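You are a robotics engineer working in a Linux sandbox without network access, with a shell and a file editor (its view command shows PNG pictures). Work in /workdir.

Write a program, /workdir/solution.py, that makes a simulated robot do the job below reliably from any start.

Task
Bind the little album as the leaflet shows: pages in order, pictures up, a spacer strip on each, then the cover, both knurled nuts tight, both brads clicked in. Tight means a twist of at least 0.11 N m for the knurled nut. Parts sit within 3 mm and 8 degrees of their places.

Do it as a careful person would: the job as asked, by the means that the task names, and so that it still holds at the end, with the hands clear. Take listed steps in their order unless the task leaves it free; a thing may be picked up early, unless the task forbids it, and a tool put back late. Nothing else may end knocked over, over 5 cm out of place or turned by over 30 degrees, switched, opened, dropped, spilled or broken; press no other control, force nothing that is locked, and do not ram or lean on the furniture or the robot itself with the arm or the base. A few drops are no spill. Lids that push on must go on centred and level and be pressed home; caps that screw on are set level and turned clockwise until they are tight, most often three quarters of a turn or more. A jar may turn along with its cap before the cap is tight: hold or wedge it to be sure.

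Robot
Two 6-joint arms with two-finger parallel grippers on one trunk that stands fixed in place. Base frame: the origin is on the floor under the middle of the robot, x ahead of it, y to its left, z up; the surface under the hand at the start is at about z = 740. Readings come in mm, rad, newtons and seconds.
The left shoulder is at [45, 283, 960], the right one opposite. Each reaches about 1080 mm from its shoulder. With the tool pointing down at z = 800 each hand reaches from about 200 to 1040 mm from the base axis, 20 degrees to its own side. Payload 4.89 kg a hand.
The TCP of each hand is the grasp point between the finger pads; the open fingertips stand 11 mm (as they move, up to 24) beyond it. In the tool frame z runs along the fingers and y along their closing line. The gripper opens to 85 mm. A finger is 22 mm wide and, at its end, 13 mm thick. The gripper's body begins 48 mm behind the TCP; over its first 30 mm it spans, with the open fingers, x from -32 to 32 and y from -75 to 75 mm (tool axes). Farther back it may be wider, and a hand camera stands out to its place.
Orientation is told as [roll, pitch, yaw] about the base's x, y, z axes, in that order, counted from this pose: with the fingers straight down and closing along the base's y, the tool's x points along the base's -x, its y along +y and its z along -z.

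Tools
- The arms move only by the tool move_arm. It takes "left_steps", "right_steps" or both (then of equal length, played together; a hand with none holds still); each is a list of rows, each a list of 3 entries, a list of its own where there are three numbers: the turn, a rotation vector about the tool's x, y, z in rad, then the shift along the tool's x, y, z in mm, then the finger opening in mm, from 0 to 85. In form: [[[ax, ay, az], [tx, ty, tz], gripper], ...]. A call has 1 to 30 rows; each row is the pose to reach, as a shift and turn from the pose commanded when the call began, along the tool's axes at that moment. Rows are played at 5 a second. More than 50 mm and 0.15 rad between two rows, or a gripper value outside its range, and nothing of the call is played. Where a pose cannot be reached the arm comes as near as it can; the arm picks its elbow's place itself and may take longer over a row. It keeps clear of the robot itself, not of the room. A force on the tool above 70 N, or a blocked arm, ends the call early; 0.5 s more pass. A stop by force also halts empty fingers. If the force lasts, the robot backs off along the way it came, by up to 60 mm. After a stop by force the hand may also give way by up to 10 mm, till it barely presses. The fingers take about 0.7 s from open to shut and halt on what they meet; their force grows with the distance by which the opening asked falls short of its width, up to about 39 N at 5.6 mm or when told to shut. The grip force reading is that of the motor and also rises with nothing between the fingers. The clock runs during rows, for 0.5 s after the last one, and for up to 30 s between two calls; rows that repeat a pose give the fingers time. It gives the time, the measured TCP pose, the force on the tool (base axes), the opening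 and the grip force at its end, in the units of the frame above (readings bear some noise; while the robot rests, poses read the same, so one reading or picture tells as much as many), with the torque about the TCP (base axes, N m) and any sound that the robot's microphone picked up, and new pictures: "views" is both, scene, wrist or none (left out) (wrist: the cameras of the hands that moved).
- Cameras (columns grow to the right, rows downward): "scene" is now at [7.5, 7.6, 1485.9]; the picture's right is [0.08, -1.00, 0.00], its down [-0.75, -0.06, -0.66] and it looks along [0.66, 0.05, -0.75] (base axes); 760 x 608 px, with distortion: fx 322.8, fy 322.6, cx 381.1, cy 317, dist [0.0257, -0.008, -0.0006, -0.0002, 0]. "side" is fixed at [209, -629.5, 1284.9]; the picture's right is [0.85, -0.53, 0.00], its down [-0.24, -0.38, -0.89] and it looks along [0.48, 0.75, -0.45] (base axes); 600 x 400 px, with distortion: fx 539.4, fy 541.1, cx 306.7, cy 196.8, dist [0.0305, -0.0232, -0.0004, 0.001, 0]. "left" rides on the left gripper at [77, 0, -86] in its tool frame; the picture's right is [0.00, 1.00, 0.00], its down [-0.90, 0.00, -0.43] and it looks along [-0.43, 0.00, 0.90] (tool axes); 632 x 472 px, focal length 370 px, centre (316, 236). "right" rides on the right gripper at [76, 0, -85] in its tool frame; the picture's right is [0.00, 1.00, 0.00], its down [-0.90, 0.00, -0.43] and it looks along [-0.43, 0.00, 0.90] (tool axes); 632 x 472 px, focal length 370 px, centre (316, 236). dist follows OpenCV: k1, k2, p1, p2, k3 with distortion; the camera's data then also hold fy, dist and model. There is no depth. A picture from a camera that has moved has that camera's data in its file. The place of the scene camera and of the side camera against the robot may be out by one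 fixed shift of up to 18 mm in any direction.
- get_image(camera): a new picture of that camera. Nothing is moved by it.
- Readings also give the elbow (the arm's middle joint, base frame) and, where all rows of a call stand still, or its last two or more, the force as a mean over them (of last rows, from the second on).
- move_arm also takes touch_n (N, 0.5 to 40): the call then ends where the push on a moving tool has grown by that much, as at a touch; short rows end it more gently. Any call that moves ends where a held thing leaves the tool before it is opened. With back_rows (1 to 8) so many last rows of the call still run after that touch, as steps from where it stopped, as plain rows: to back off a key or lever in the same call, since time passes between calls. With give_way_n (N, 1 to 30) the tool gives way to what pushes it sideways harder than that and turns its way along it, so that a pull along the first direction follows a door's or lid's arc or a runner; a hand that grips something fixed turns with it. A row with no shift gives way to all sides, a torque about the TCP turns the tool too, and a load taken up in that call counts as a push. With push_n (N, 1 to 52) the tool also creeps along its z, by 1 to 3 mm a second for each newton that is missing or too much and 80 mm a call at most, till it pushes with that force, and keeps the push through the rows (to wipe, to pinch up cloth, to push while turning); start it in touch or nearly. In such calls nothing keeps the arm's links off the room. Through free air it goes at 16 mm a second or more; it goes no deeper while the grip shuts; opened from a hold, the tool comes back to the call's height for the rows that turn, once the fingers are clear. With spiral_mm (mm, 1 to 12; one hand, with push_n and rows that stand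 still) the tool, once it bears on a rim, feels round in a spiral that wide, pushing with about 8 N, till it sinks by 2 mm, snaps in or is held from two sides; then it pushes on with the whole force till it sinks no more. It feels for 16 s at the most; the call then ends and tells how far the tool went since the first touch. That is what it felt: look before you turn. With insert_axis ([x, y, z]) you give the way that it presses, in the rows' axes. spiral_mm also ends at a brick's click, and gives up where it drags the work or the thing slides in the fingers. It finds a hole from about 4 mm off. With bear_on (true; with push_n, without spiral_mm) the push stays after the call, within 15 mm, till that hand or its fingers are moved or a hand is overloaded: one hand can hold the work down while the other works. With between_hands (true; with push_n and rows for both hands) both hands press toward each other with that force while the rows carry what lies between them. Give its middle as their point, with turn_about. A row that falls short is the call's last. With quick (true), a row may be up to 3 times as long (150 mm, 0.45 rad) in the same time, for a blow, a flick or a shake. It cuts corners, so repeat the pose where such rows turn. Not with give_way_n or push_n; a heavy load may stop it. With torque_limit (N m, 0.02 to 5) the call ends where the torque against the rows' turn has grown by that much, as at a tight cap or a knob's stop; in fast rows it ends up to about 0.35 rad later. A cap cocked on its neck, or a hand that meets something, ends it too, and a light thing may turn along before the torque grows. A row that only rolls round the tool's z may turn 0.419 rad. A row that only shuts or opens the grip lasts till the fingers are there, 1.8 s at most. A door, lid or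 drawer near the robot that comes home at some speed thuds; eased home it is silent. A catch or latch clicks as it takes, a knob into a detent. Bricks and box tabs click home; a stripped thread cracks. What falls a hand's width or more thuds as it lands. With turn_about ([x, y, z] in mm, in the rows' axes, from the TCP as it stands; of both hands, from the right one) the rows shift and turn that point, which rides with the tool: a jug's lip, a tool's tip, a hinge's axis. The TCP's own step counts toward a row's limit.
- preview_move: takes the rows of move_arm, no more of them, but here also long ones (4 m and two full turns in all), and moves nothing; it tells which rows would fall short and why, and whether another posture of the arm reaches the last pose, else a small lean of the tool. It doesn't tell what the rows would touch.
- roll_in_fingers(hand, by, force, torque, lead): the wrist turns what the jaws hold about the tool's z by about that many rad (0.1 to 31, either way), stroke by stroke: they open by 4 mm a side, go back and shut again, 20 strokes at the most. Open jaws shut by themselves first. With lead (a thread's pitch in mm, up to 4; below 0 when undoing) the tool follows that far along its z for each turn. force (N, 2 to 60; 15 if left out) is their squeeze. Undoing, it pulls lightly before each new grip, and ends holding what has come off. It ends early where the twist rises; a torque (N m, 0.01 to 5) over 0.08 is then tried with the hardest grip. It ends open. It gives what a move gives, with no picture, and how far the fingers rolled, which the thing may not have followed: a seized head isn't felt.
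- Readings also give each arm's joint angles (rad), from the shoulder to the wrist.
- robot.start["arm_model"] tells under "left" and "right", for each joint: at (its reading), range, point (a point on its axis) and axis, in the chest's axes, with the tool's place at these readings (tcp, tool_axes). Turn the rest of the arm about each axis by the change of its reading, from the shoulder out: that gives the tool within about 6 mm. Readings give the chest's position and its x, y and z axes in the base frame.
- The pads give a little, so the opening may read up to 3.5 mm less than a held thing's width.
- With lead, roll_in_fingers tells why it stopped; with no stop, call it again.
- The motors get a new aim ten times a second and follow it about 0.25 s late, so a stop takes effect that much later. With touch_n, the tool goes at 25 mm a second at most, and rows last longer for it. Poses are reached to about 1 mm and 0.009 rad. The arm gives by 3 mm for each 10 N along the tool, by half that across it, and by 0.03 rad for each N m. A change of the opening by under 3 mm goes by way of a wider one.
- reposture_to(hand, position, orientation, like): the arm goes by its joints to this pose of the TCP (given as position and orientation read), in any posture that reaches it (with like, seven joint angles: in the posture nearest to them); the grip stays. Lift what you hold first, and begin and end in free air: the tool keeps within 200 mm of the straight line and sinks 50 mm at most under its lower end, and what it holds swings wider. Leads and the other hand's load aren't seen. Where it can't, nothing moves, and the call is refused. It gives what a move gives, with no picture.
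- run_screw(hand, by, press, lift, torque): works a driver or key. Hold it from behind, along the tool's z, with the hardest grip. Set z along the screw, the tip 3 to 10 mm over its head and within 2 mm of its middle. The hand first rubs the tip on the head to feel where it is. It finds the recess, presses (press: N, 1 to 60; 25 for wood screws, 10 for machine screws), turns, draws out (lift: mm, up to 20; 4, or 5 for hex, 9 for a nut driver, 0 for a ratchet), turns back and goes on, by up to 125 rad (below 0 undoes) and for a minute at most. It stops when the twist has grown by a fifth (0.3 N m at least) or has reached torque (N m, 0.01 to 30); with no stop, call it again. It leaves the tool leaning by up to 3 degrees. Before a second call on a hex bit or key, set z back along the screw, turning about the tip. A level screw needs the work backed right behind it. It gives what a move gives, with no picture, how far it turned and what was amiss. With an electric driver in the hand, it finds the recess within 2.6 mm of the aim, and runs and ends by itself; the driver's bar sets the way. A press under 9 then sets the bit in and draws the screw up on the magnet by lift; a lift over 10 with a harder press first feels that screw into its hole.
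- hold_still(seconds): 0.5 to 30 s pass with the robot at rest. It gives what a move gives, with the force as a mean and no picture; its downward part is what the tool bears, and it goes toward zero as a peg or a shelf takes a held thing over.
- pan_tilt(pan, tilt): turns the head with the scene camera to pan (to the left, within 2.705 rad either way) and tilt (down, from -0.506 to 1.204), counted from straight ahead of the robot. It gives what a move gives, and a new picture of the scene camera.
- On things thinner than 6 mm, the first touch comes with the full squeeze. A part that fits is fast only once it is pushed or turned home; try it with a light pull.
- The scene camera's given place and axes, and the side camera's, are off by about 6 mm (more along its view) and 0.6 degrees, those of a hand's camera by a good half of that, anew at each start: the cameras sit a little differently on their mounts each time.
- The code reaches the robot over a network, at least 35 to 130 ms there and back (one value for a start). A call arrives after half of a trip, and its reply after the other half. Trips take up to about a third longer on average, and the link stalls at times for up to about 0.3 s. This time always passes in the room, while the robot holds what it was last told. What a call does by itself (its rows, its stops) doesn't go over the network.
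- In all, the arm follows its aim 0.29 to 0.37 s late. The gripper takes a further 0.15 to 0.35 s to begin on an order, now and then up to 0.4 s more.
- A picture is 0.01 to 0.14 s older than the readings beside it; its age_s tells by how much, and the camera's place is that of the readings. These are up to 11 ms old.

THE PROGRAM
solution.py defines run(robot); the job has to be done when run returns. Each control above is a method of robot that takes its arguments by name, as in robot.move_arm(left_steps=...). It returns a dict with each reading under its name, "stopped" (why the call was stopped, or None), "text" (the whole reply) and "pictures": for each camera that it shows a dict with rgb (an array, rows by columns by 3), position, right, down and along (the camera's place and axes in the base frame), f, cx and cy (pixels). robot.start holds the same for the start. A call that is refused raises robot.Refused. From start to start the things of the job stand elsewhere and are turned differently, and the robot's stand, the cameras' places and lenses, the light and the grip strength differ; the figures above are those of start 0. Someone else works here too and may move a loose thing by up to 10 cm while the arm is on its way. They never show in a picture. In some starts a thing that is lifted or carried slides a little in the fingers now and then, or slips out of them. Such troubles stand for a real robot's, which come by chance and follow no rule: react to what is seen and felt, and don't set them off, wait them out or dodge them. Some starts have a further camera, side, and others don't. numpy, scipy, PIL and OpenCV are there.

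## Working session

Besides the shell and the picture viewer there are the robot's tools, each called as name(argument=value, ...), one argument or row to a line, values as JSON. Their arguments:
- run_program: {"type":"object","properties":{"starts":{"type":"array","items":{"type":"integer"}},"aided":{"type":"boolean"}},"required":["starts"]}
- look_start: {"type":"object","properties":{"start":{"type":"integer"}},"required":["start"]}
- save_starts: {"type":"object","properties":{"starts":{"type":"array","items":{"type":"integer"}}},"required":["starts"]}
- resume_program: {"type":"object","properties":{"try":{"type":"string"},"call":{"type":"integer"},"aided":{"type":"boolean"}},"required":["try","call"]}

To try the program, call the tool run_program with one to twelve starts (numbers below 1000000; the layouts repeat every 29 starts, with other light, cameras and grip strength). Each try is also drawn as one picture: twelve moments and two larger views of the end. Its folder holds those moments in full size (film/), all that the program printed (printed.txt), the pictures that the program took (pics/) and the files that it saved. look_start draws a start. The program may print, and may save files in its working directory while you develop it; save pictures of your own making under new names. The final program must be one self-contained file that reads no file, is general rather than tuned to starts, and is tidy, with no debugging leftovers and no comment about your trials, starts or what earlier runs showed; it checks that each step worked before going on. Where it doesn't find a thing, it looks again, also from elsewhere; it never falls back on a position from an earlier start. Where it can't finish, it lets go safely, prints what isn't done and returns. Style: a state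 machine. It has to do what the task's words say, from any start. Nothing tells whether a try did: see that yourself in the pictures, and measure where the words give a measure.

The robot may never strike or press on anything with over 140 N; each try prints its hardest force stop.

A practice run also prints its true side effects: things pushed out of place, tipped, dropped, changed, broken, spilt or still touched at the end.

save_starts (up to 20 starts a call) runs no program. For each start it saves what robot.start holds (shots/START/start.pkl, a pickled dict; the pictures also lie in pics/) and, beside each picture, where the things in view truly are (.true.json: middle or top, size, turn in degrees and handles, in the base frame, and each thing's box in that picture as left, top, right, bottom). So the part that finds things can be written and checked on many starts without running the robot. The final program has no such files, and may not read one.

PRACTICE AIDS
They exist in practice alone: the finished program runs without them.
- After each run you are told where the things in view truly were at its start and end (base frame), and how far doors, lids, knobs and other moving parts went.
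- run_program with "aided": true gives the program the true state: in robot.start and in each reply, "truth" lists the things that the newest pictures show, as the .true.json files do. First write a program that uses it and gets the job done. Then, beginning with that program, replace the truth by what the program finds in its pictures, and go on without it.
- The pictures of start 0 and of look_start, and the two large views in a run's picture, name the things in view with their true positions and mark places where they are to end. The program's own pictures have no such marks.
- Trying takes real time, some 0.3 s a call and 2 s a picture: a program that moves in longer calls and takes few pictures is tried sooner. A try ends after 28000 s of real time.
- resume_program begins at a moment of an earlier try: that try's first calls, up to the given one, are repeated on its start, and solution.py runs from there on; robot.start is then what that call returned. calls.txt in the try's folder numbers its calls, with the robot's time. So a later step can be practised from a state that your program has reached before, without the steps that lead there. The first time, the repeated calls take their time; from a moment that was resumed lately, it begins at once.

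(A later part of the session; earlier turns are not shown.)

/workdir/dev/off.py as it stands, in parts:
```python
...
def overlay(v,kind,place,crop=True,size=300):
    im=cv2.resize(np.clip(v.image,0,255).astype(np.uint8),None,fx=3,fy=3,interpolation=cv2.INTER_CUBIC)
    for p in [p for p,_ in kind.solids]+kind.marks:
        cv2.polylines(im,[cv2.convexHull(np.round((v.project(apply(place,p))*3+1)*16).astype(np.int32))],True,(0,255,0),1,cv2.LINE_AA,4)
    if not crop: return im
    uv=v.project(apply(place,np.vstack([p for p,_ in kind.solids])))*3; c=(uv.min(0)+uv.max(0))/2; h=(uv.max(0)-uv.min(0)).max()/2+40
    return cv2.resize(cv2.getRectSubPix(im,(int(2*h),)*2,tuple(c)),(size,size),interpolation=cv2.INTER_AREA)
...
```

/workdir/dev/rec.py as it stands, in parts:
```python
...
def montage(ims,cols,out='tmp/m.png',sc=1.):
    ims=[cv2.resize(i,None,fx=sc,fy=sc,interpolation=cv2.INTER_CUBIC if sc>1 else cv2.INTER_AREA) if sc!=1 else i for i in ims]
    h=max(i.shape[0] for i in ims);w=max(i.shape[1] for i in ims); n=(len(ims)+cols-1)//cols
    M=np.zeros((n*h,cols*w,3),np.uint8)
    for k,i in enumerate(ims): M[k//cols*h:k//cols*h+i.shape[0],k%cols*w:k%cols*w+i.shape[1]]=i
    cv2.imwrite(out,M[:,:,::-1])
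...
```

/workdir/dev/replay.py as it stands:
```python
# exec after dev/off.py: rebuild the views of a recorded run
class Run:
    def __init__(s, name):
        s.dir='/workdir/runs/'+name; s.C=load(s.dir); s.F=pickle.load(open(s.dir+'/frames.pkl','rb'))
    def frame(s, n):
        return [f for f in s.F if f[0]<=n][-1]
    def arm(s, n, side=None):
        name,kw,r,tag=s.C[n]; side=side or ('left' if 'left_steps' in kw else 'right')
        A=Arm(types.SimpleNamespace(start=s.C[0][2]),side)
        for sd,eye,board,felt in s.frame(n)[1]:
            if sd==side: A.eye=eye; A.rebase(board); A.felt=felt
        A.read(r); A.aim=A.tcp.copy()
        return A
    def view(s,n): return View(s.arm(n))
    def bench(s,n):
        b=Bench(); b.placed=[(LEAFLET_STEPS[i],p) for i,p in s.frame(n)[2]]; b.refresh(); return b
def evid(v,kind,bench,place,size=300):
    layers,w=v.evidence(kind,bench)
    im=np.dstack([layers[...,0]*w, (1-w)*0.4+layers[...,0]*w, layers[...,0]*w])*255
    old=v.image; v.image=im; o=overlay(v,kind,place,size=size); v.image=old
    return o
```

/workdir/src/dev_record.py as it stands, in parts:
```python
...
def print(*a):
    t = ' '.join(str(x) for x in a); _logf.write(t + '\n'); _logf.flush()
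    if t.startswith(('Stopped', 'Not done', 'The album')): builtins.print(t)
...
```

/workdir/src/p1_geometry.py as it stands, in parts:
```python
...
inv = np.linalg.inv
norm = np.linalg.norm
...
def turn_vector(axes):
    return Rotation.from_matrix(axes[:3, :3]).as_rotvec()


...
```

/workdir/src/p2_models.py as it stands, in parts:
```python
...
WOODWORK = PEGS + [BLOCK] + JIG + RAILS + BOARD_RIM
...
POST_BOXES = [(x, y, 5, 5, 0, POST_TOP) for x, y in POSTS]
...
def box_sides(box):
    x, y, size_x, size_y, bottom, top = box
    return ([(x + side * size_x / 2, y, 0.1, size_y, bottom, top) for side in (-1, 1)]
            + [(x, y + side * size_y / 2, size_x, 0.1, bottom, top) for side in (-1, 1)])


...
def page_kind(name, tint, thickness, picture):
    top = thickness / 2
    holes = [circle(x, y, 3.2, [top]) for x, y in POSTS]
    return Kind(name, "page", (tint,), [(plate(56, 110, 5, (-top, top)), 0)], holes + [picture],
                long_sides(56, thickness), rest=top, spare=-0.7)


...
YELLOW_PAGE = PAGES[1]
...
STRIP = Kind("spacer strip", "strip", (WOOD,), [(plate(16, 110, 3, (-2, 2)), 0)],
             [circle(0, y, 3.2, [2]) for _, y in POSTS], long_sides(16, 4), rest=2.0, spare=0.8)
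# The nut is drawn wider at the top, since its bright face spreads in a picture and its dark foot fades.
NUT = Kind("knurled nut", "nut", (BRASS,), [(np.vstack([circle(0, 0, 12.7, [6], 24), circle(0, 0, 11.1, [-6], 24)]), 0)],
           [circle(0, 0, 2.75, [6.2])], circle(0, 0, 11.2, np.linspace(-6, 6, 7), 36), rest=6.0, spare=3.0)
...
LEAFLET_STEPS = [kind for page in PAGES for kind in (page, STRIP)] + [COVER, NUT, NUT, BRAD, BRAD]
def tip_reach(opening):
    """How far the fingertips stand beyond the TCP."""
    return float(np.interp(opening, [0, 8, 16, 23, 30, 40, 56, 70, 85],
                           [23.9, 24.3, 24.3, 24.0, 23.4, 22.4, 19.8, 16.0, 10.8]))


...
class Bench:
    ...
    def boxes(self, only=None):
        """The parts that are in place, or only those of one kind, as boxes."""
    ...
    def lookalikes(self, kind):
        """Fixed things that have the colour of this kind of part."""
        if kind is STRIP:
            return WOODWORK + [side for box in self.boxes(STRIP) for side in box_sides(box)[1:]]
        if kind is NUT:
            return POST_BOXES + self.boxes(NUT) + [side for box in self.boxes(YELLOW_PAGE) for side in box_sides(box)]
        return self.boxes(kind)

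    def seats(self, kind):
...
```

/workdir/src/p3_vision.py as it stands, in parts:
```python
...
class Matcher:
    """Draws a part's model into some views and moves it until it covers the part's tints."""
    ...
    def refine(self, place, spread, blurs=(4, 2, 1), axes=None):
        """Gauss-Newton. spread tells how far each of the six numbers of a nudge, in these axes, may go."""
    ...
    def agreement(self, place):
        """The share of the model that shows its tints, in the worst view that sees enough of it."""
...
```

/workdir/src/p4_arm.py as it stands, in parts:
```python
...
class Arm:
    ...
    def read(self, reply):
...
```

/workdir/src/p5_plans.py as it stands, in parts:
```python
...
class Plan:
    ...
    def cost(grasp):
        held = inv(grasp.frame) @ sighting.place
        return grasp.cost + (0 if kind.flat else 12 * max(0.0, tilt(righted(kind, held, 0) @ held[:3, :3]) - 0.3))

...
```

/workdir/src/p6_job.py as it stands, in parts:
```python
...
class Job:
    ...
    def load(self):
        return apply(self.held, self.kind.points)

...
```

View /workdir/tmp/m.png

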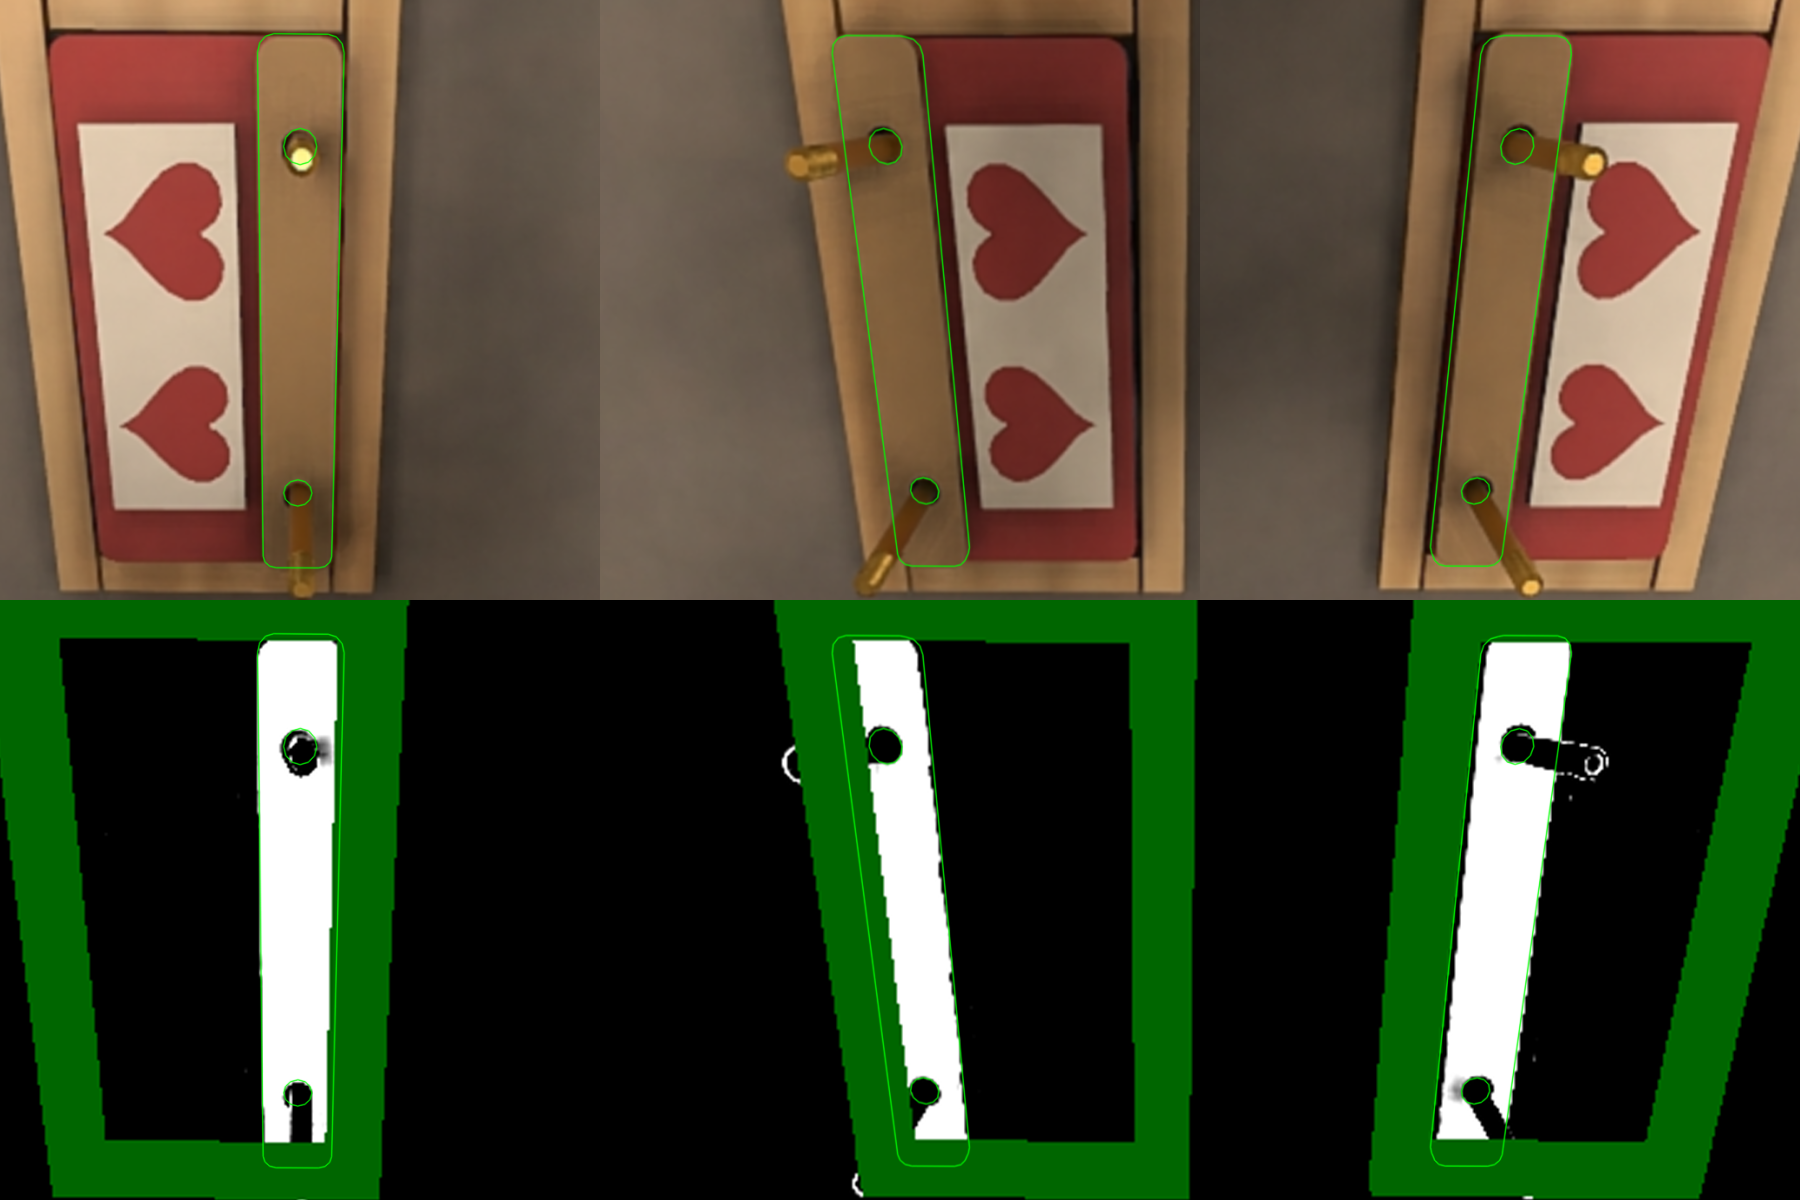

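```bash
cd /workdir && sed -n '/^FIND red page #2/,$p' runs/016_start66/log.txt | cut -c1-280 | head -60
```

```text
FIND red page #26
   #26 t94 r n12 g28  [625.2, -329.1, 969.9] [0.005, -0.003, -0.02] w 27.8 0.1 F [0.3, 0.6, 0.6] Tz 0.01 
   #27 t97 l n13 g28 {'views': 'wrist'} [748.6, 427.7, 883.7] [-0.002, -0.002, 1.558] w 28.2 0.0 F [-0.5, -0.7, 1.1] Tz -0.02 
   #28 t99 l n4 g28 {'views': 'wrist'} [857.6, 426.0, 883.2] [-0.002, -0.002, 1.557] w 28.2 0.0 F [0.1, 0.1, -0.5] Tz 0.02 
 * seen red page at [-35.73 294.75  10.6 ] yaw 0.00 tilt 0.00 level True agr 0.96
PLAN red page #29
 * plan left at [-35.73 294.75  28.42] ang [1.57 0.   0.  ] w 56.0 open 68.0 cost 0.4 -> seat [0.  0.  7.1] yaw 0.00 tilt 0.00
PICK red page #29
   #29 t102 l n4 g68 {'views': 'wrist'} [801.0, 399.5, 806.1] [-0.003, -0.002, 1.557] w 68.1 0.0 F [0.1, 0.8, -0.7] Tz -0.01 
 * before [ 0.18 -0.37  0.  ] -0.000 0.969
   #30 t103 l n2 g68  [801.9, 401.0, 805.8] [-0.002, -0.002, 1.557] w 68.1 0.0 F [0.1, 0.8, -0.7] Tz 0.03 
   #31 t106 l n10 g68 {'touch_n': 3} [802.0, 401.3, 778.5] [-0.002, -0.002, 1.557] w 68.1 0.1 F [0.2, 0.2, -0.2] Tz -0.01 
   #32 t107 l n2 g68  [802.4, 400.5, 778.6] [0.005, 0.0, 1.557] w 68.1 0.1 F [-0.1, 0.5, -0.3] Tz -0.01 
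   #33 t108 l n1 g48  [801.9, 400.4, 781.1] [0.009, -0.002, 1.557] w 51.6 11.9 F [-0.3, -0.2, 6.1] Tz -0.02 
CARRY red page #34
   #34 t110 l n2 g48  [802.9, 399.0, 794.1] [0.005, 0.0, 1.557] w 51.6 11.2 F [-0.1, 0.6, 0.3] Tz 0.02 
   #35 t112 l n9 g48 {'views': 'wrist'} [835.3, 106.3, 833.2] [-0.002, 0.002, 1.557] w 51.6 11.9 F [0.2, 0.2, -0.4] Tz 0.0 
 * in hand [-0.08  1.71  2.02] 0.003 0.963 10300.062 6388.892
   #36 t113 l n2 g48  [832.5, 104.7, 836.1] [-0.004, 0.004, 1.557] w 51.6 11.9 F [-0.9, 0.9, 0.1] Tz 0.04 
   #37 t114 l n2 g48  [832.7, 104.4, 835.4] [0.007, -0.003, 1.557] w 51.6 11.8 F [-0.6, 0.3, -0.9] Tz 0.01 
STACK red page #38
   #38 t116 l n20 g48 {'touch_n': 4} [831.6, 104.4, 828.1] [0.003, -0.002, 1.557] w 51.6 11.6 F [0.2, 0.3, -0.9] Tz -0.03 ['stopped in row 6 (left hand): the force on the tool changed by as much as was asked; the commanded pose now li']
   #39 t131 l n5 g48 {'push_n': 6, 'spiral_mm': 3} [832.0, 104.8, 821.4] [-0.014, 0.0, 1.569] w 51.6 10.5 F [-0.6, 0.1, 0.1] Tz 0.01 ['the left tool went since the first touch: [0.7, -0.1, -6.3]', 'stopped in row 5 (left hand): it sank and bears again, or is held from two sides; 
   #40 t132 l n16 g48 {'touch_n': 4} [832.4, 104.7, 820.8] [-0.014, 0.0, 1.569] w 50.6 9.5 F [0.3, 0.3, 0.3] Tz 0.04 ['stopped in row 3 (left hand): the force on the tool changed by as much as was asked; the commanded pose now li']
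   #41 t135 l n5 g48 {'push_n': 6, 'spiral_mm': 3} [832.5, 104.8, 809.1] [-0.014, 0.0, 1.569] w 48.0 0.0 F [0.6, 0.2, 0.3] Tz -0.03 ['the left tool went since the first touch: [-0.1, -0.2, -8.8]', 'stopped in row 5 (left hand): the held thing left the tool; the commanded pose is 
   #42 t137 l n1 g64  [832.5, 104.6, 808.3] [-0.014, 0.0, 1.569] w 64.1 0.0 F [-0.1, 0.1, 1.2] Tz -0.01 
CHECK red page #43
   #43 t138 l n1 g28  [832.6, 104.7, 813.4] [-0.014, 0.0, 1.569] w 28.1 0.1 F [0.6, 0.5, 0.1] Tz -0.01 
   #44 t140 l n3 g28 {'views': 'wrist'} [835.0, 134.8, 870.4] [-0.005, 0.002, 1.569] w 28.1 0.1 F [-0.4, 0.2, -1.2] Tz 0.01 
 * board [ 0.46  0.18 -0.    0.07] 181 0.989
 * check red page [-0.82  0.22 -7.09] [0.17 0.   0.03] 0.635
FIND red page #45
   #45 t143 l n13 g28  [641.2, 548.4, 968.7] [0.002, 0.004, -0.014] w 28.1 0.0 F [0.3, 0.5, -0.2] Tz -0.01 
   #46 t147 r n14 g28 {'views': 'wrist'} [774.5, 137.7, 871.4] [-0.045, -0.032, 1.553] w 27.8 0.1 F [-0.4, 0.8, -0.3] Tz -0.01 
   #47 t148 r n4 g28 {'views': 'wrist'} [854.2, 117.1, 885.9] [-0.248, -0.172, 1.575] w 27.8 0.0 F [-0.6, 0.0, -0.8] Tz 0.01 
 * seen red page at [ 4.43 -1.17 32.55] yaw 0.00 tilt 1.13 level False agr 0.84
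PLAN red page #48
FIND red page #48
SURVEY red page #48
   #48 t155 r n9 g28 {'views': 'wrist'} [668.7, 114.4, 982.1] [-0.002, -0.004, 0.681] w 27.8 0.1 F [0.0, 0.6, -0.3] Tz 0.0 
   #49 t157 r n8 g28 {'views': 'wrist'} [661.7, -134.5, 981.0] [0.0, -0.005, 0.681] w 27.8 0.1 F [0.0, 0.2, 0.4] Tz -0.01 
   #50 t159 r n7 g28 {'views': 'wrist'} [866.5, -141.0, 977.4] [0.0, -0.004, 0.681] w 27.8 0.1 F [0.6, 0.2, -0.3] Tz 0.03 
   #51 t162 r n7 g28 {'views': 'wrist'} [828.7, 85.6, 979.9] [-0.021, -0.201, 0.681] w 27.8 0.0 F [0.2, 0.3, -0.5] Tz 0.02 
   #52 t165 r n13 g28  [625.4, -330.7, 968.2] [0.004, -0.003, -0.023] w 27.8 0.2 F [-0.3, 0.4, -0.4] Tz 0.0 
   #53 t167 l n7 g28 {'views': 'wrist'} [668.4, 397.6, 991.0] [0.003, 0.002, 0.688] w 28.1 0.0 F [-0.2, 0.3, -0.5] Tz -0.01 
   #54 t169 l n7 g28 {'views': 'wrist'} [869.1, 396.2, 989.6] [0.004, 0.004, 0.686] w 28.1 0.0 F [0.0, -0.4, -0.3] Tz 0.0 
 * survey blue page [(0.98, array([ 70., 152.]))]
 * survey green page [(0.95, array([-138.,  294.]))]
 * survey spacer strip [(0.85, array([  98., -124.])), (0.93, array([  70., -260.])), (0.85, array([ 124., -316.])), (0.91, array([  18., -392.])), (0.92, array([-100., -392.])), (0.43, array([-30.,   8.])), (0.47, array([ 100., -252.]))]
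 * survey yellow page [(0.88, array([-136.,  150.]))]
 * survey red page [(0.71, array([8., 4.]))]
 * survey front cover [(0.99, array([ 68., 296.])), (0.67, array([-40.,  -2.]))]
 * survey purple page [(0.97, array([-34., 152.]))]
FIND red page #55
   #55 t188 l n8 g28  [638.3, 546.0, 968.8] [0.0, -0.002, -0.014] w 28.1 0.1 F [-0.3, 0.3, -0.6] Tz -0.04 
   #56 t192 r n14 g28 {'views': 'wrist'} [773.2, 139.3, 874.5] [-0.082, -0.061, 1.557] w 27.8 0.0 F [0.9, 0.0, 0.0] Tz 0.02 
   #57 t193 r n4 g28 {'views': 'wrist'} [859.2, 117.8, 888.4] [-0.291, -0.199, 1.583] w 27.8 0.0 F [0.4, -0.7, 0.2] Tz 0.0 
 * seen red page at [ 3.99 -1.39 32.64] yaw 0.01 tilt 1.12 level False agr 0.83
PLAN red page #58
FIND red page #58
```

```bash
cd /workdir && grep -v '^   #' runs/016_start58/log.txt | cut -c1-180 | grep -v '^PLAN\|^PICK\|^CARRY\|^FIND\|NEXT' | tail -150
```

```text
LOCATE_BOARD  #1
CALIBRATE  #1
 * cal right [732.88 104.79 748.32] 0.002 1200 0.971 0.982
 * cal left [732.79 105.   748.75] -0.002 1320 0.992 0.652
SURVEY red page #18
 * survey blue page [(0.99, array([ 70., 154.]))]
 * survey green page [(0.94, array([-136.,  294.]))]
 * survey spacer strip [(0.93, array([ 58., -36.])), (0.94, array([-108.,   12.])), (0.92, array([-166.,  -54.])), (0.89, array([ -24., -208.])), (0.91, array([  58., -368.]))]
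 * survey yellow page [(0.89, array([-136.,  154.]))]
 * survey red page [(0.92, array([-34., 294.]))]
 * survey front cover [(0.99, array([ 70., 296.])), (0.78, array([ 0., -2.]))]
 * survey purple page [(0.98, array([-32., 154.]))]
 * seen red page at [-32.48 294.85  10.6 ] yaw 0.00 tilt 0.00 level True agr 0.96
 * plan left at [-32.48 294.85  28.42] ang [1.57 0.   0.  ] w 56.0 open 68.0 cost 0.4 -> seat [0.  0.  7.1] yaw 0.00 tilt 0.00
 * before [ 0.26 -0.24  0.  ] -0.000 0.968
 * in hand [ 0.36 -0.3   0.1 ] 0.001 0.954 6052.546 5799.060
STACK red page #38
CHECK red page #40
 * board [ 0.08 -0.19  0.    0.06] 163 0.791
 * check red page [-0.38 -1.47  0.85] [-0.02  0.    0.  ] 0.924
 * seen spacer strip at [ 57.31 -34.34   2.  ] yaw 0.06 tilt 0.00 level True agr 0.95
 * plan right at [ 60.06 -80.15  27.07] ang [1.63 0.2  0.01] w 16.0 open 28.0 cost 7.5 -> ASIDE [ 80. -30.   2.] yaw -0.00 tilt 0.00
 * before [-0.05  0.78  0.  ] 0.002 0.985
 * seen spacer strip at [ 57.23 -34.13   2.  ] yaw 0.06 tilt 0.00 level True agr 0.95
 * plan right at [ 59.98 -79.95  27.07] ang [1.63 0.2  0.01] w 16.0 open 28.0 cost 11.5 -> ASIDE [ 80. -30.   2.] yaw 0.06 tilt 0.00
 * before [-0.17  0.58  0.  ] 0.002 0.984
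SET_ASIDE spacer strip #55
 * seen spacer strip at [ 79.76 -29.48   2.  ] yaw 0.07 tilt 0.00 level True agr 0.99
 * plan right at [ 79.76 -29.48  25.1 ] ang [1.64 0.   0.  ] w 16.0 open 28.0 cost 0.4 -> seat [20.   0.  10.5] yaw 0.00 tilt 0.00
 * before [0.32 0.78 0.  ] -0.000 0.993
 * seen spacer strip at [ 83.59 -28.59   2.  ] yaw 0.07 tilt 0.00 level True agr 0.98
 * plan right at [ 84.53 -42.55  25.1 ] ang [1.64 0.   0.  ] w 16.0 open 28.0 cost 1.8 -> seat [20.   0.  10.5] yaw 0.00 tilt 0.00
 * before [0.52 0.44 0.  ] -0.001 0.992
 * in hand [-1.82 -0.38  1.74] 0.023 0.942 458.570 240.538
STACK spacer strip #80
CHECK spacer strip #83
 * board [ 0.3  -0.04  0.    0.05] 116 1.000
 * check spacer strip [1.51 1.07 5.7 ] [0.04 0.   0.  ] 0.956
 * seen spacer strip at [21.33  0.12 12.64] yaw 0.00 tilt 0.17 level False agr 0.94
 * seen yellow page at [-134.71  152.01   10.6 ] yaw 0.00 tilt 0.00 level True agr 0.97
 * plan left at [-134.71  152.01   28.42] ang [-1.57  0.    0.  ] w 56.0 open 68.0 cost 0.4 -> seat [ 0.   0.  14.1] yaw 0.00 tilt 0.00
 * before [-0.18  0.12  0.  ] -0.000 0.972
 * in hand [-0.08  0.17 -0.08] 0.010 0.959 7829.910 7695.649
STACK yellow page #99
CHECK yellow page #102
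 * board [-0.94  0.85 -0.    0.12] 176 0.994
 * check yellow page [1.38 2.01 3.42] [0.02 0.   0.  ] 0.976
 * seen spacer strip at [-108.43   12.05    2.  ] yaw 0.99 tilt 0.00 level True agr 0.97
 * plan right at [-108.43   12.05   25.1 ] ang [-0.58  0.    0.  ] w 16.0 open 28.0 cost 0.4 -> seat [20.   0.  17.5] yaw 0.00 tilt 0.00
 * before [0.5  0.05 0.  ] 0.002 0.993
 * in hand [-1.1  -0.34  0.85] 0.009 0.969 457.774 307.187
STACK spacer strip #116
CHECK spacer strip #119
 * board [-0.4  -0.1   0.   -0.02] 161 1.000
 * check spacer strip [-1.55 -0.7   2.9 ] [0.04 0.   0.01] 0.969
 * seen blue page at [ 71.17 152.11  10.6 ] yaw 0.00 tilt 0.00 level True agr 0.95
 * plan left at [ 71.17 152.11  28.42] ang [-1.57  0.    0.  ] w 56.0 open 68.0 cost 0.4 -> seat [ 0.   0.  21.1] yaw 0.00 tilt 0.00
 * before [-0.18 -0.14  0.  ] -0.002 0.962
 * in hand [-0.05  0.1  -0.17] 0.005 0.944 1441.325 1398.831
STACK blue page #133
CHECK blue page #137
 * board [ 0.02 -0.15 -0.   -0.1 ] 165 0.959
 * check blue page [ 1.35 -0.1  -1.19] [-0.01  0.    0.  ] 0.908
 * seen spacer strip at [-165.94  -51.81    2.  ] yaw 1.59 tilt 0.00 level True agr 0.97
 * plan right at [-165.94  -51.81   25.1 ] ang [0.02 0.   0.  ] w 16.0 open 28.0 cost 0.4 -> seat [20.   0.  24.5] yaw 0.00 tilt 0.00
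 * before [ 0.54 -0.11  0.  ] -0.001 0.983
 * in hand [-1.01 -0.36  1.53] 0.008 0.978 231.983 134.023
STACK spacer strip #151
CHECK spacer strip #153
 * board [-0.45 -0.06 -0.    0.01] 164 0.994
 * check spacer strip [ 0.88 -0.02  0.22] [-0.01  0.   -0.  ] 0.973
 * seen green page at [-135.33  294.35   10.6 ] yaw -0.00 tilt 0.00 level True agr 0.97
 * plan left at [-135.33  294.35   28.42] ang [1.57 0.   0.  ] w 56.0 open 68.0 cost 0.4 -> seat [ 0.   0.  28.1] yaw 0.00 tilt 0.00
 * before [ 0.13 -0.22  0.  ] -0.000 0.966
 * in hand [-0.08 -0.27  0.13] 0.015 0.957 3427.668 3166.442
STACK green page #167
CHECK green page #170
 * board [-0.54 -0.21 -0.    0.09] 99 1.000
 * check green page [-0.15  1.73 -0.44] [ 0.01  0.   -0.03] 0.927
 * seen spacer strip at [ -23.35 -207.17    6.91] yaw 1.57 tilt 0.71 level False agr 0.98
 * plan right at [  -9.33 -207.15   25.27] ang [ 0. -0.  0.] w 14.8 open 26.8 cost 2.6 -> ASIDE [ -10.   -150.      6.73] yaw 1.05 tilt 0.71
 * before [15.37 13.55  0.  ] 0.257 0.000
 * seen spacer strip at [  36.29 -221.67    2.  ] yaw 1.60 tilt 0.00 level True agr 0.96
 * plan right at [  -3.69 -222.99   25.1 ] ang [0.03 0.   0.  ] w 16.0 open 28.0 cost 4.5 -> ASIDE [ -20. -260.    2.] yaw 2.62 tilt 0.00
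 * before [ 0.78 -0.4   0.  ] 0.000 0.988
 * seen spacer strip at [  36.97 -215.14    2.  ] yaw 1.63 tilt 0.00 level True agr 0.96
 * plan right at [  60.44 -213.82   26.01] ang [ 0.06 -0.01  0.1 ] w 16.0 open 22.0 cost 8.3 -> seat [20.   0.  31.5] yaw 3.14 tilt 0.00
 * before [ 0.5 -0.2  0. ] -0.003 0.987
 * in hand [-0.69 -0.57  0.32] 0.015 0.976 410.047 84.086
STACK spacer strip #198
CHECK spacer strip #200
 * board [-0.22 -0.37  0.    0.05] 99 1.000
 * check spacer strip [1.01 0.15 0.07] [0.01 0.   0.01] 0.980
 * seen purple page at [-31.84 152.23  10.6 ] yaw -0.00 tilt 0.00 level True agr 0.96
 * plan left at [-31.84 152.23  28.42] ang [-1.57  0.    0.  ] w 56.0 open 68.0 cost 0.4 -> seat [ 0.   0.  35.1] yaw 0.00 tilt 0.00
 * before [-0.16 -0.26  0.  ] 0.001 0.968
 * seen purple page at [-31.83 152.07  10.6 ] yaw 0.00 tilt 0.00 level True agr 0.96
 * plan left at [-31.8  138.07  28.42] ang [-1.57  0.    0.  ] w 56.0 open 68.0 cost 1.8 -> seat [ 0.   0.  35.1] yaw 0.00 tilt 0.00
 * before [ 0.09 -0.17  0.  ] -0.001 0.974
 * in hand [-0.13  0.13  0.13] 0.015 0.963 1680.370 1474.092
STACK purple page #219
CHECK purple page #222
 * board [-0.2  -0.53 -0.   -0.05] 173 1.000
 * check purple page [-0.9   1.46 -0.65] [-0.    0.   -0.02] 0.927
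 * seen spacer strip at [  60.5  -372.41   -1.26] yaw 1.39 tilt 0.45 level False agr 0.93
DRAG spacer strip #227
 * seen spacer strip at [  60.56 -372.67   -1.18] yaw 1.39 tilt 0.44 level False agr 0.93
DRAG spacer strip #233
 * seen spacer strip at [  60.78 -372.64   -1.57] yaw 1.39 tilt 0.44 level False agr 0.94
DRAG spacer strip #239
 * seen spacer strip at [  60.76 -372.53   -1.33] yaw 1.39 tilt 0.45 level False agr 0.94
DRAG spacer strip #245
 * seen spacer strip at [  60.85 -372.71   -1.44] yaw 1.40 tilt 0.45 level False agr 0.93
DRAG spacer strip #251
 * seen spacer strip at [  60.86 -372.35   -1.68] yaw 1.40 tilt 0.44 level False agr 0.94
DRAG spacer strip #257
 * seen spacer strip at [  60.85 -372.55   -1.41] yaw 1.40 tilt 0.46 level False agr 0.94
DRAG spacer strip #263
 * seen spacer strip at [  60.92 -372.51   -1.54] yaw 1.40 tilt 0.46 level False agr 0.94
DRAG spacer strip #269
 * seen spacer strip at [  60.94 -372.61   -1.59] yaw 1.40 tilt 0.45 level False agr 0.94
DRAG spacer strip #275
 * seen spacer strip at [  61.01 -372.81   -1.47] yaw 1.40 tilt 0.43 level False agr 0.94
DRAG spacer strip #281
 * seen spacer strip at [  61.05 -372.7    -1.93] yaw 1.40 tilt 0.46 level False agr 0.94
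DRAG spacer strip #287
 * seen spacer strip at [  61.02 -372.68   -1.96] yaw 1.40 tilt 0.44 level False agr 0.94
DRAG spacer strip #293
 * seen spacer strip at [  61.19 -372.83   -1.87] yaw 1.40 tilt 0.45 level False agr 0.94
DRAG spacer strip #299
 * seen spacer strip at [  61.31 -371.91   -1.03] yaw 1.43 tilt 0.50 level False agr 0.94
DRAG spacer strip #305
 * seen spacer strip at [  60.79 -372.96   -7.  ] yaw 1.49 tilt 0.00 level True agr 0.92
Stopped in PLAN: the spacer strip could not be put in its place
GIVE_UP spacer strip #311
Not done: spacer strip, front cover, knurled nut, knurled nut, daisy brad, daisy brad
cpu 100.81605256600001
```

```bash
cd /workdir && python - <<'EOF'
import glob,pickle,numpy as np
# all grip closings: z before, z after, asked, width, force
for f in sorted(glob.glob('runs/*/calls.pkl')):
    try: C=pickle.load(open(f,'rb'))
    except Exception as e: continue
    out=[]
    for i in range(2,len(C)):
        n,kw,r,tag=C[i][:4]
        if n!='move_arm': continue
        for s in ('left','right'):
            if s+'_steps' in kw:
                g=kw[s+'_steps'][-1][2]; p=C[i-1][2]
                if p[s+'_grip_width']-g>5 and p[s+'_position'][2]<783 and abs(kw[s+'_steps'][-1][1][2])<0.5:
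                    out.append('%d:w0 %.0f g%.0f z%.1f>%.1f w%.1f Fz%.1f'%(i,p[s+'_grip_width'],g,p[s+'_position'][2],r[s+'_position'][2],r[s+'_grip_width'],r[s+'_wrist_force'][2]))
    if out: print(f.split('/')[1]); print('   '+'\n   '.join(out))
EOF
```

```text
016_start58
   33:w0 68 g48 z778.0>777.9 w55.9 Fz-0.4
   54:w0 28 g0 z775.6>775.6 w16.4 Fz-1.5
   66:w0 28 g8 z775.0>777.0 w7.6 Fz4.9
   75:w0 28 g8 z774.5>774.5 w15.9 Fz0.4
   94:w0 68 g48 z778.2>778.3 w56.1 Fz0.0
   111:w0 28 g8 z774.9>774.9 w15.7 Fz0.3
   128:w0 68 g48 z777.8>777.7 w56.0 Fz-0.2
   146:w0 28 g8 z774.3>774.3 w16.1 Fz0.5
   162:w0 68 g48 z778.2>778.3 w56.1 Fz-0.2
   184:w0 27 g0 z774.9>776.6 w0.0 Fz3.9
   193:w0 22 g8 z775.5>774.7 w16.1 Fz-0.4
   214:w0 68 g48 z777.7>778.2 w55.9 Fz1.7
016_start65
   32:w0 68 g48 z778.4>781.0 w49.8 Fz5.6
   41:w0 68 g48 z777.7>777.4 w56.0 Fz0.8
   57:w0 28 g8 z773.8>773.9 w16.0 Fz0.6
   71:w0 28 g8 z774.9>777.1 w7.2 Fz0.9
   80:w0 28 g8 z774.6>774.6 w15.9 Fz0.0
   92:w0 28 g8 z774.4>774.3 w15.9 Fz-0.3
   109:w0 29 g8 z774.1>774.5 w16.3 Fz1.2
   123:w0 28 g8 z774.8>774.7 w15.7 Fz0.3
   144:w0 28 g8 z774.8>773.7 w16.1 Fz0.1
   158:w0 28 g8 z774.8>774.7 w15.9 Fz0.1
   190:w0 28 g8 z773.8>773.8 w15.9 Fz0.0
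   202:w0 28 g8 z774.4>774.4 w15.8 Fz0.3
016_start66
   33:w0 68 g48 z778.6>781.1 w51.6 Fz6.1
016_start81
   33:w0 68 g48 z777.7>777.8 w56.1 Fz0.2
   48:w0 28 g8 z774.3>774.3 w15.8 Fz0.1
   61:w0 28 g8 z774.6>774.6 w16.1 Fz0.5
```

```bash
cd /workdir && sed -n '/^DRAG spacer strip #227/,/^DRAG spacer strip #239/p' runs/016_start58/log.txt | cut -c1-260; sed -n '/^DRAG spacer strip #305/,$p' runs/016_start58/log.txt | cut -c1-260; python dev/rec.py runs/016_start58 3 0.8 - 225 226 231 232 309 310
```

```text
DRAG spacer strip #227
   #227 t528 r n6 g0  [795.2, -271.0, 783.9] [-0.002, 0.006, -0.176] w 0.0 21.8 F [0.7, -0.3, -0.2] Tz -0.05 
   #228 t530 r n5 g0 {'touch_n': 3} [793.1, -270.4, 774.7] [-0.002, 0.006, -0.176] w 0.0 21.7 F [-1.1, -0.5, 0.4] Tz -0.03 ['stopped in row 5 (right hand): the force on the tool changed by as much as was asked; the commanded pose now l']
   #229 t532 r n3 g0 {'push_n': 4} [794.9, -274.0, 773.9] [0.003, 0.002, -0.276] w 0.0 22.0 F [-1.7, -0.1, 3.5] Tz 0.06 
FIND spacer strip #230
   #230 t533 r n2 g28  [794.8, -273.9, 794.7] [0.003, 0.002, -0.276] w 28.1 0.1 F [-0.3, 0.1, 0.8] Tz 0.01 
   #231 t535 r n4 g28 {'views': 'wrist'} [839.0, -227.9, 869.6] [0.003, 0.002, -0.276] w 28.1 0.0 F [0.6, -0.3, -0.4] Tz -0.01 
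   #232 t536 r n4 g28 {'views': 'wrist'} [808.3, -335.6, 868.3] [-0.004, -0.002, -0.276] w 28.1 0.0 F [-0.5, 0.2, 1.1] Tz -0.01 
 * seen spacer strip at [  60.56 -372.67   -1.18] yaw 1.39 tilt 0.44 level False agr 0.93
PLAN spacer strip #233
DRAG spacer strip #233
   #233 t540 r n6 g0  [791.3, -270.8, 782.4] [-0.002, -0.005, -0.171] w 0.0 22.8 F [-1.0, 0.3, -0.1] Tz -0.01 
   #234 t542 r n5 g0 {'touch_n': 3} [793.1, -269.4, 775.0] [-0.002, -0.004, -0.171] w 0.0 22.9 F [-0.1, -0.5, 1.3] Tz -0.01 ['stopped in row 5 (right hand): the force on the tool changed by as much as was asked; the commanded pose now l']
   #235 t543 r n3 g0 {'push_n': 4} [796.9, -274.4, 773.4] [-0.002, 0.0, -0.272] w 0.0 22.6 F [-1.9, -1.7, 2.9] Tz 0.06 
FIND spacer strip #236
   #236 t545 r n2 g28  [797.0, -275.7, 795.3] [-0.002, 0.002, -0.272] w 27.8 0.0 F [0.4, 0.9, 0.1] Tz -0.01 
   #237 t546 r n4 g28 {'views': 'wrist'} [837.9, -228.6, 868.2] [-0.002, 0.002, -0.279] w 27.8 0.1 F [-0.2, 0.5, -0.7] Tz 0.03 
   #238 t548 r n4 g28 {'views': 'wrist'} [808.1, -334.1, 867.3] [0.0, 0.002, -0.279] w 27.8 0.0 F [-0.2, 0.6, 0.6] Tz 0.0 
 * seen spacer strip at [  60.78 -372.64   -1.57] yaw 1.39 tilt 0.44 level False agr 0.94
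PLAN spacer strip #239
DRAG spacer strip #239
DRAG spacer strip #305
   #305 t681 r n6 g0  [796.2, -271.6, 784.2] [-0.002, -0.009, -0.134] w 0.1 23.2 F [-0.6, 0.0, 0.6] Tz 0.01 
   #306 t683 r n5 g0 {'touch_n': 3} [796.4, -271.6, 774.1] [0.0, -0.007, -0.134] w 0.1 23.0 F [0.4, 0.1, 1.5] Tz -0.01 ['stopped in row 5 (right hand): the force on the tool changed by as much as was asked; the commanded pose now l']
   #307 t684 r n5 g0 {'push_n': 4} [793.4, -280.0, 770.7] [-0.003, 0.0, -0.134] w 0.1 22.3 F [1.0, 0.0, -0.5] Tz -0.01 
FIND spacer strip #308
   #308 t685 r n2 g28  [793.1, -280.2, 795.6] [-0.003, 0.0, -0.134] w 28.0 0.0 F [-0.2, -1.0, -0.7] Tz 0.0 
   #309 t687 r n4 g28 {'views': 'wrist'} [829.1, -230.0, 868.6] [0.003, 0.002, -0.135] w 28.0 0.0 F [0.5, -0.8, -0.3] Tz 0.02 
   #310 t688 r n4 g28 {'views': 'wrist'} [815.0, -337.4, 867.3] [0.005, 0.002, -0.135] w 28.0 0.1 F [-0.1, 0.8, 0.1] Tz 0.01 
 * seen spacer strip at [  60.79 -372.96   -7.  ] yaw 1.49 tilt 0.00 level True agr 0.92
PLAN spacer strip #311
Stopped in PLAN: the spacer strip could not be put in its place
GIVE_UP spacer strip #311
Not done: spacer strip, front cover, knurled nut, knurled nut, daisy brad, daisy brad
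   #311 t693 r n9 g28  [533.2, -333.5, 968.5] [0.002, 0.0, 0.002] w 28.0 0.1 F [-0.4, 0.0, -0.4] Tz 0.02 
cpu 100.81605256600001
```

View /workdir/tmp/m.png

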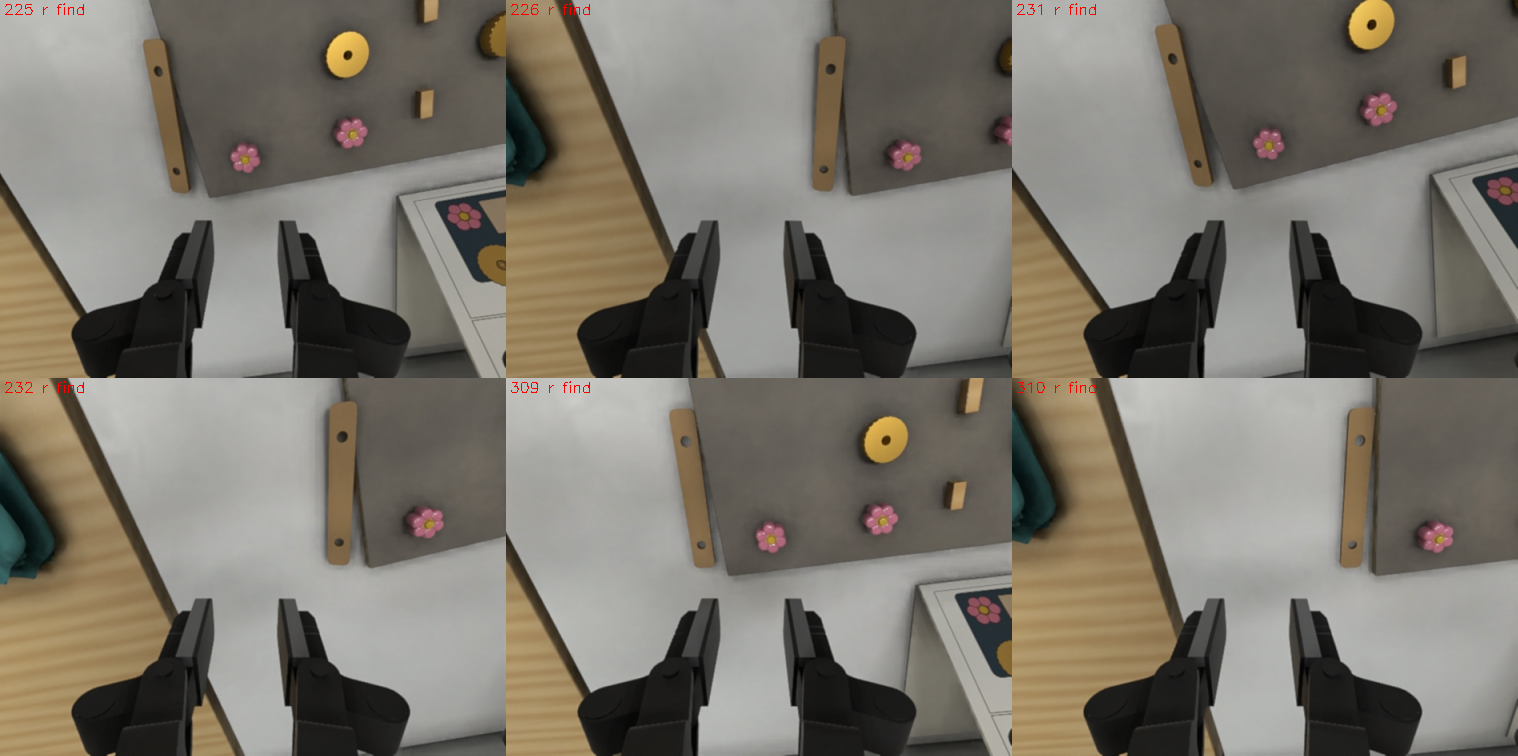

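```bash
cd /workdir && python - <<'EOF'
import re
p='src/p2_models.py'; s=open(p).read()
s=s.replace('''        """Fixed things that have the colour of this kind of part."""
        if kind is STRIP:
            return WOODWORK + [side for box in self.boxes(STRIP) for side in box_sides(box)[1:]]
        if kind is NUT:
            return POST_BOXES + self.boxes(NUT) + [side for box in self.boxes(YELLOW_PAGE) for side in box_sides(box)]
        return self.boxes(kind)
''','''        """Fixed things that have the colour of this kind of part or may stand in front of it."""
        if kind is STRIP:
            return POST_BOXES + WOODWORK + [side for box in self.boxes(STRIP) for side in box_sides(box)[1:]]
        if kind is NUT:
            return POST_BOXES + self.boxes(NUT) + [side for box in self.boxes(YELLOW_PAGE) for side in box_sides(box)]
        return POST_BOXES + self.boxes(kind)
''')
s=s.replace("[23.9, 24.3, 24.3,","[24.2, 24.3, 24.3,")
s=s.replace("rest=top, spare=-0.7)","rest=top, spare=-2.0)").replace("rest=2.0, spare=0.8)","rest=2.0, spare=0.2)")
open(p,'w').write(s)
EOF
cat > tmp/a2.py <<'EOF'
exec(open('dev/off.py').read()); exec(open('dev/replay.py').read())
ims=[]
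for name in ('016_start65','016_start81','016_start58'):
    R=Run(name)
    for n,(nm,kw,r,tag) in enumerate(R.C):
        if tag=='carry' and r['pictures']:
            f=R.frame(n); b=R.bench(n); kind=LEAFLET_STEPS[len(b.placed)]; v=R.view(n)
            e=v.hand@f[3]; m=Matcher(kind,[v],b,e); out=[]
            for sp in ([8,0.3,0,0,30,0],[8,0.3,0,0,0,0],[8,0.3,8,0,30,0]):
                s=m.refine(e,sp,axes=v.hand[:3,:3]); out.append('%s %.3f a%.2f c%.0f'%((s-e)[:3,3]@v.hand[:3,:3],norm(turn_vector(inv(e)@s)),m.agreement(s),m.cost(s)))
            print(name[4:],n,kind.name[:6],'c%.0f'%m.cost(e),' | '.join(out))
            if kind is STRIP and len(ims)<16: ims+=[overlay(v,kind,e,size=400),evid(v,kind,b,e,400)]
montage(ims,4)
EOF
python tmp/a2.py
```

```text
start65 43 red pa c5441 [-0.09 -0.33 -0.  ] 0.007 a0.94 c5210 | [-0.05 -0.35 -0.  ] 0.000 a0.94 c5245 | [-0.12 -0.33  0.13] 0.007 a0.94 c5210
start65 59 spacer c457 [-0.18  0.19  0.  ] 0.007 a0.93 c436 | [-0.19  0.2   0.  ] 0.000 a0.92 c442 | [-1.45  0.59  3.99] 0.052 a0.94 c313
start65 82 spacer c238 [-0.11  0.01 -0.  ] 0.003 a0.96 c232 | [-0.27  0.01  0.  ] 0.000 a0.97 c229 | [-1.6   0.55  4.82] 0.072 a0.98 c128
start65 94 spacer c423 [-0.92  0.06 -0.  ] 0.001 a0.97 c217 | [-0.89  0.05 -0.  ] 0.000 a0.97 c217 | [-1.2   0.38  2.51] 0.042 a0.97 c163
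start65 111 spacer c976 [3.76 0.28 0.  ] 0.076 a0.91 c649 | [2.29 0.11 0.  ] 0.000 a0.92 c1009 | [3.55 0.67 4.15] 0.153 a0.93 c611
start65 125 spacer c1013 [ 4.    0.32 -0.  ] 0.075 a0.91 c671 | [2.41 0.16 0.  ] 0.000 a0.91 c1010 | [3.99 0.6  2.5 ] 0.123 a0.91 c653
start65 146 spacer c1987 [ 8.54  0.6  -0.  ] 0.152 a0.84 c1337 | [-0.94  0.82  0.  ] 0.000 a0.90 c1742 | [7.29 1.12 8.39] 0.310 a0.87 c1181
start65 160 spacer c691 [1.93 0.16 0.  ] 0.045 a0.94 c509 | [ 1.19 -0.01  0.  ] 0.000 a0.95 c704 | [1.83 0.27 1.1 ] 0.066 a0.94 c498
start65 192 spacer c390 [-0.29  0.2  -0.  ] 0.004 a0.96 c352 | [-0.38  0.19  0.  ] 0.000 a0.96 c353 | [-1.2   0.73  4.69] 0.083 a0.97 c233
start65 204 spacer c331 [ 0.05  0.11 -0.  ] 0.015 a0.96 c292 | [-0.09  0.08  0.  ] 0.000 a0.97 c318 | [-0.03  0.56  3.39] 0.085 a0.97 c224
start81 35 red pa c6028 [-0.31 -0.34  0.  ] 0.007 a0.95 c5713 | [-0.31 -0.35 -0.  ] 0.000 a0.95 c5743 | [-0.26 -0.36 -0.14] 0.005 a0.95 c5708
start81 50 spacer c163 [-0.41  0.14 -0.  ] 0.006 a0.98 c87 | [-0.43  0.16 -0.  ] 0.000 a0.98 c89 | [-0.46  0.1   0.47] 0.013 a0.98 c85
start81 63 spacer c981 [4.87 0.22 0.  ] 0.083 a0.91 c713 | [ 3.64  0.22 -0.  ] 0.000 a0.92 c1008 | [  6.9    1.32 -10.15] 0.078 a0.91 c748
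start58 35 red pa c6048 [ 0.41 -0.31 -0.  ] 0.002 a0.95 c5800 | [ 0.38 -0.3   0.  ] 0.000 a0.95 c5799 | [ 0.35 -0.31  0.12] 0.000 a0.95 c5800
start58 77 spacer c423 [-0.99 -0.41  0.  ] 0.001 a0.92 c225 | [-1.04 -0.4   0.  ] 0.000 a0.92 c225 | [-2.46 -0.37  2.31] 0.025 a0.93 c209
start58 96 yellow c7804 [-0.06  0.17 -0.  ] 0.011 a0.95 c7669 | [-0.05  0.18  0.  ] 0.000 a0.95 c7755 | [-0.07  0.16 -0.02] 0.011 a0.95 c7667
start58 113 spacer c435 [-0.85 -0.23 -0.  ] 0.002 a0.96 c299 | [-0.85 -0.25  0.  ] 0.000 a0.96 c301 | [-1.05 -0.29  0.47] 0.004 a0.96 c297
start58 130 blue p c1439 [-0.12  0.1  -0.  ] 0.006 a0.94 c1392 | [-0.13  0.09  0.  ] 0.000 a0.94 c1431 | [-0.05  0.11 -0.2 ] 0.005 a0.94 c1393
start58 148 spacer c216 [-0.45 -0.18 -0.  ] 0.012 a0.97 c135 | [-0.48 -0.18 -0.  ] 0.000 a0.96 c152 | [-0.87 -0.3   1.16] 0.002 a0.97 c123
start58 164 green  c3425 [-0.02 -0.27 -0.  ] 0.012 a0.95 c3163 | [-0.03 -0.28 -0.  ] 0.000 a0.95 c3279 | [-0.07 -0.28  0.11] 0.014 a0.95 c3163
start58 195 spacer c347 [-0.74 -0.54 -0.  ] 0.006 a0.98 c71 | [-0.88 -0.56 -0.  ] 0.000 a0.98 c74 | [-1.67 -0.4   3.  ] 0.057 a0.98 c62
start58 216 purple c1679 [-0.1   0.14 -0.  ] 0.013 a0.96 c1475 | [-0.14  0.16  0.  ] 0.000 a0.95 c1588 | [-0.13  0.13  0.13] 0.015 a0.96 c1471
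```

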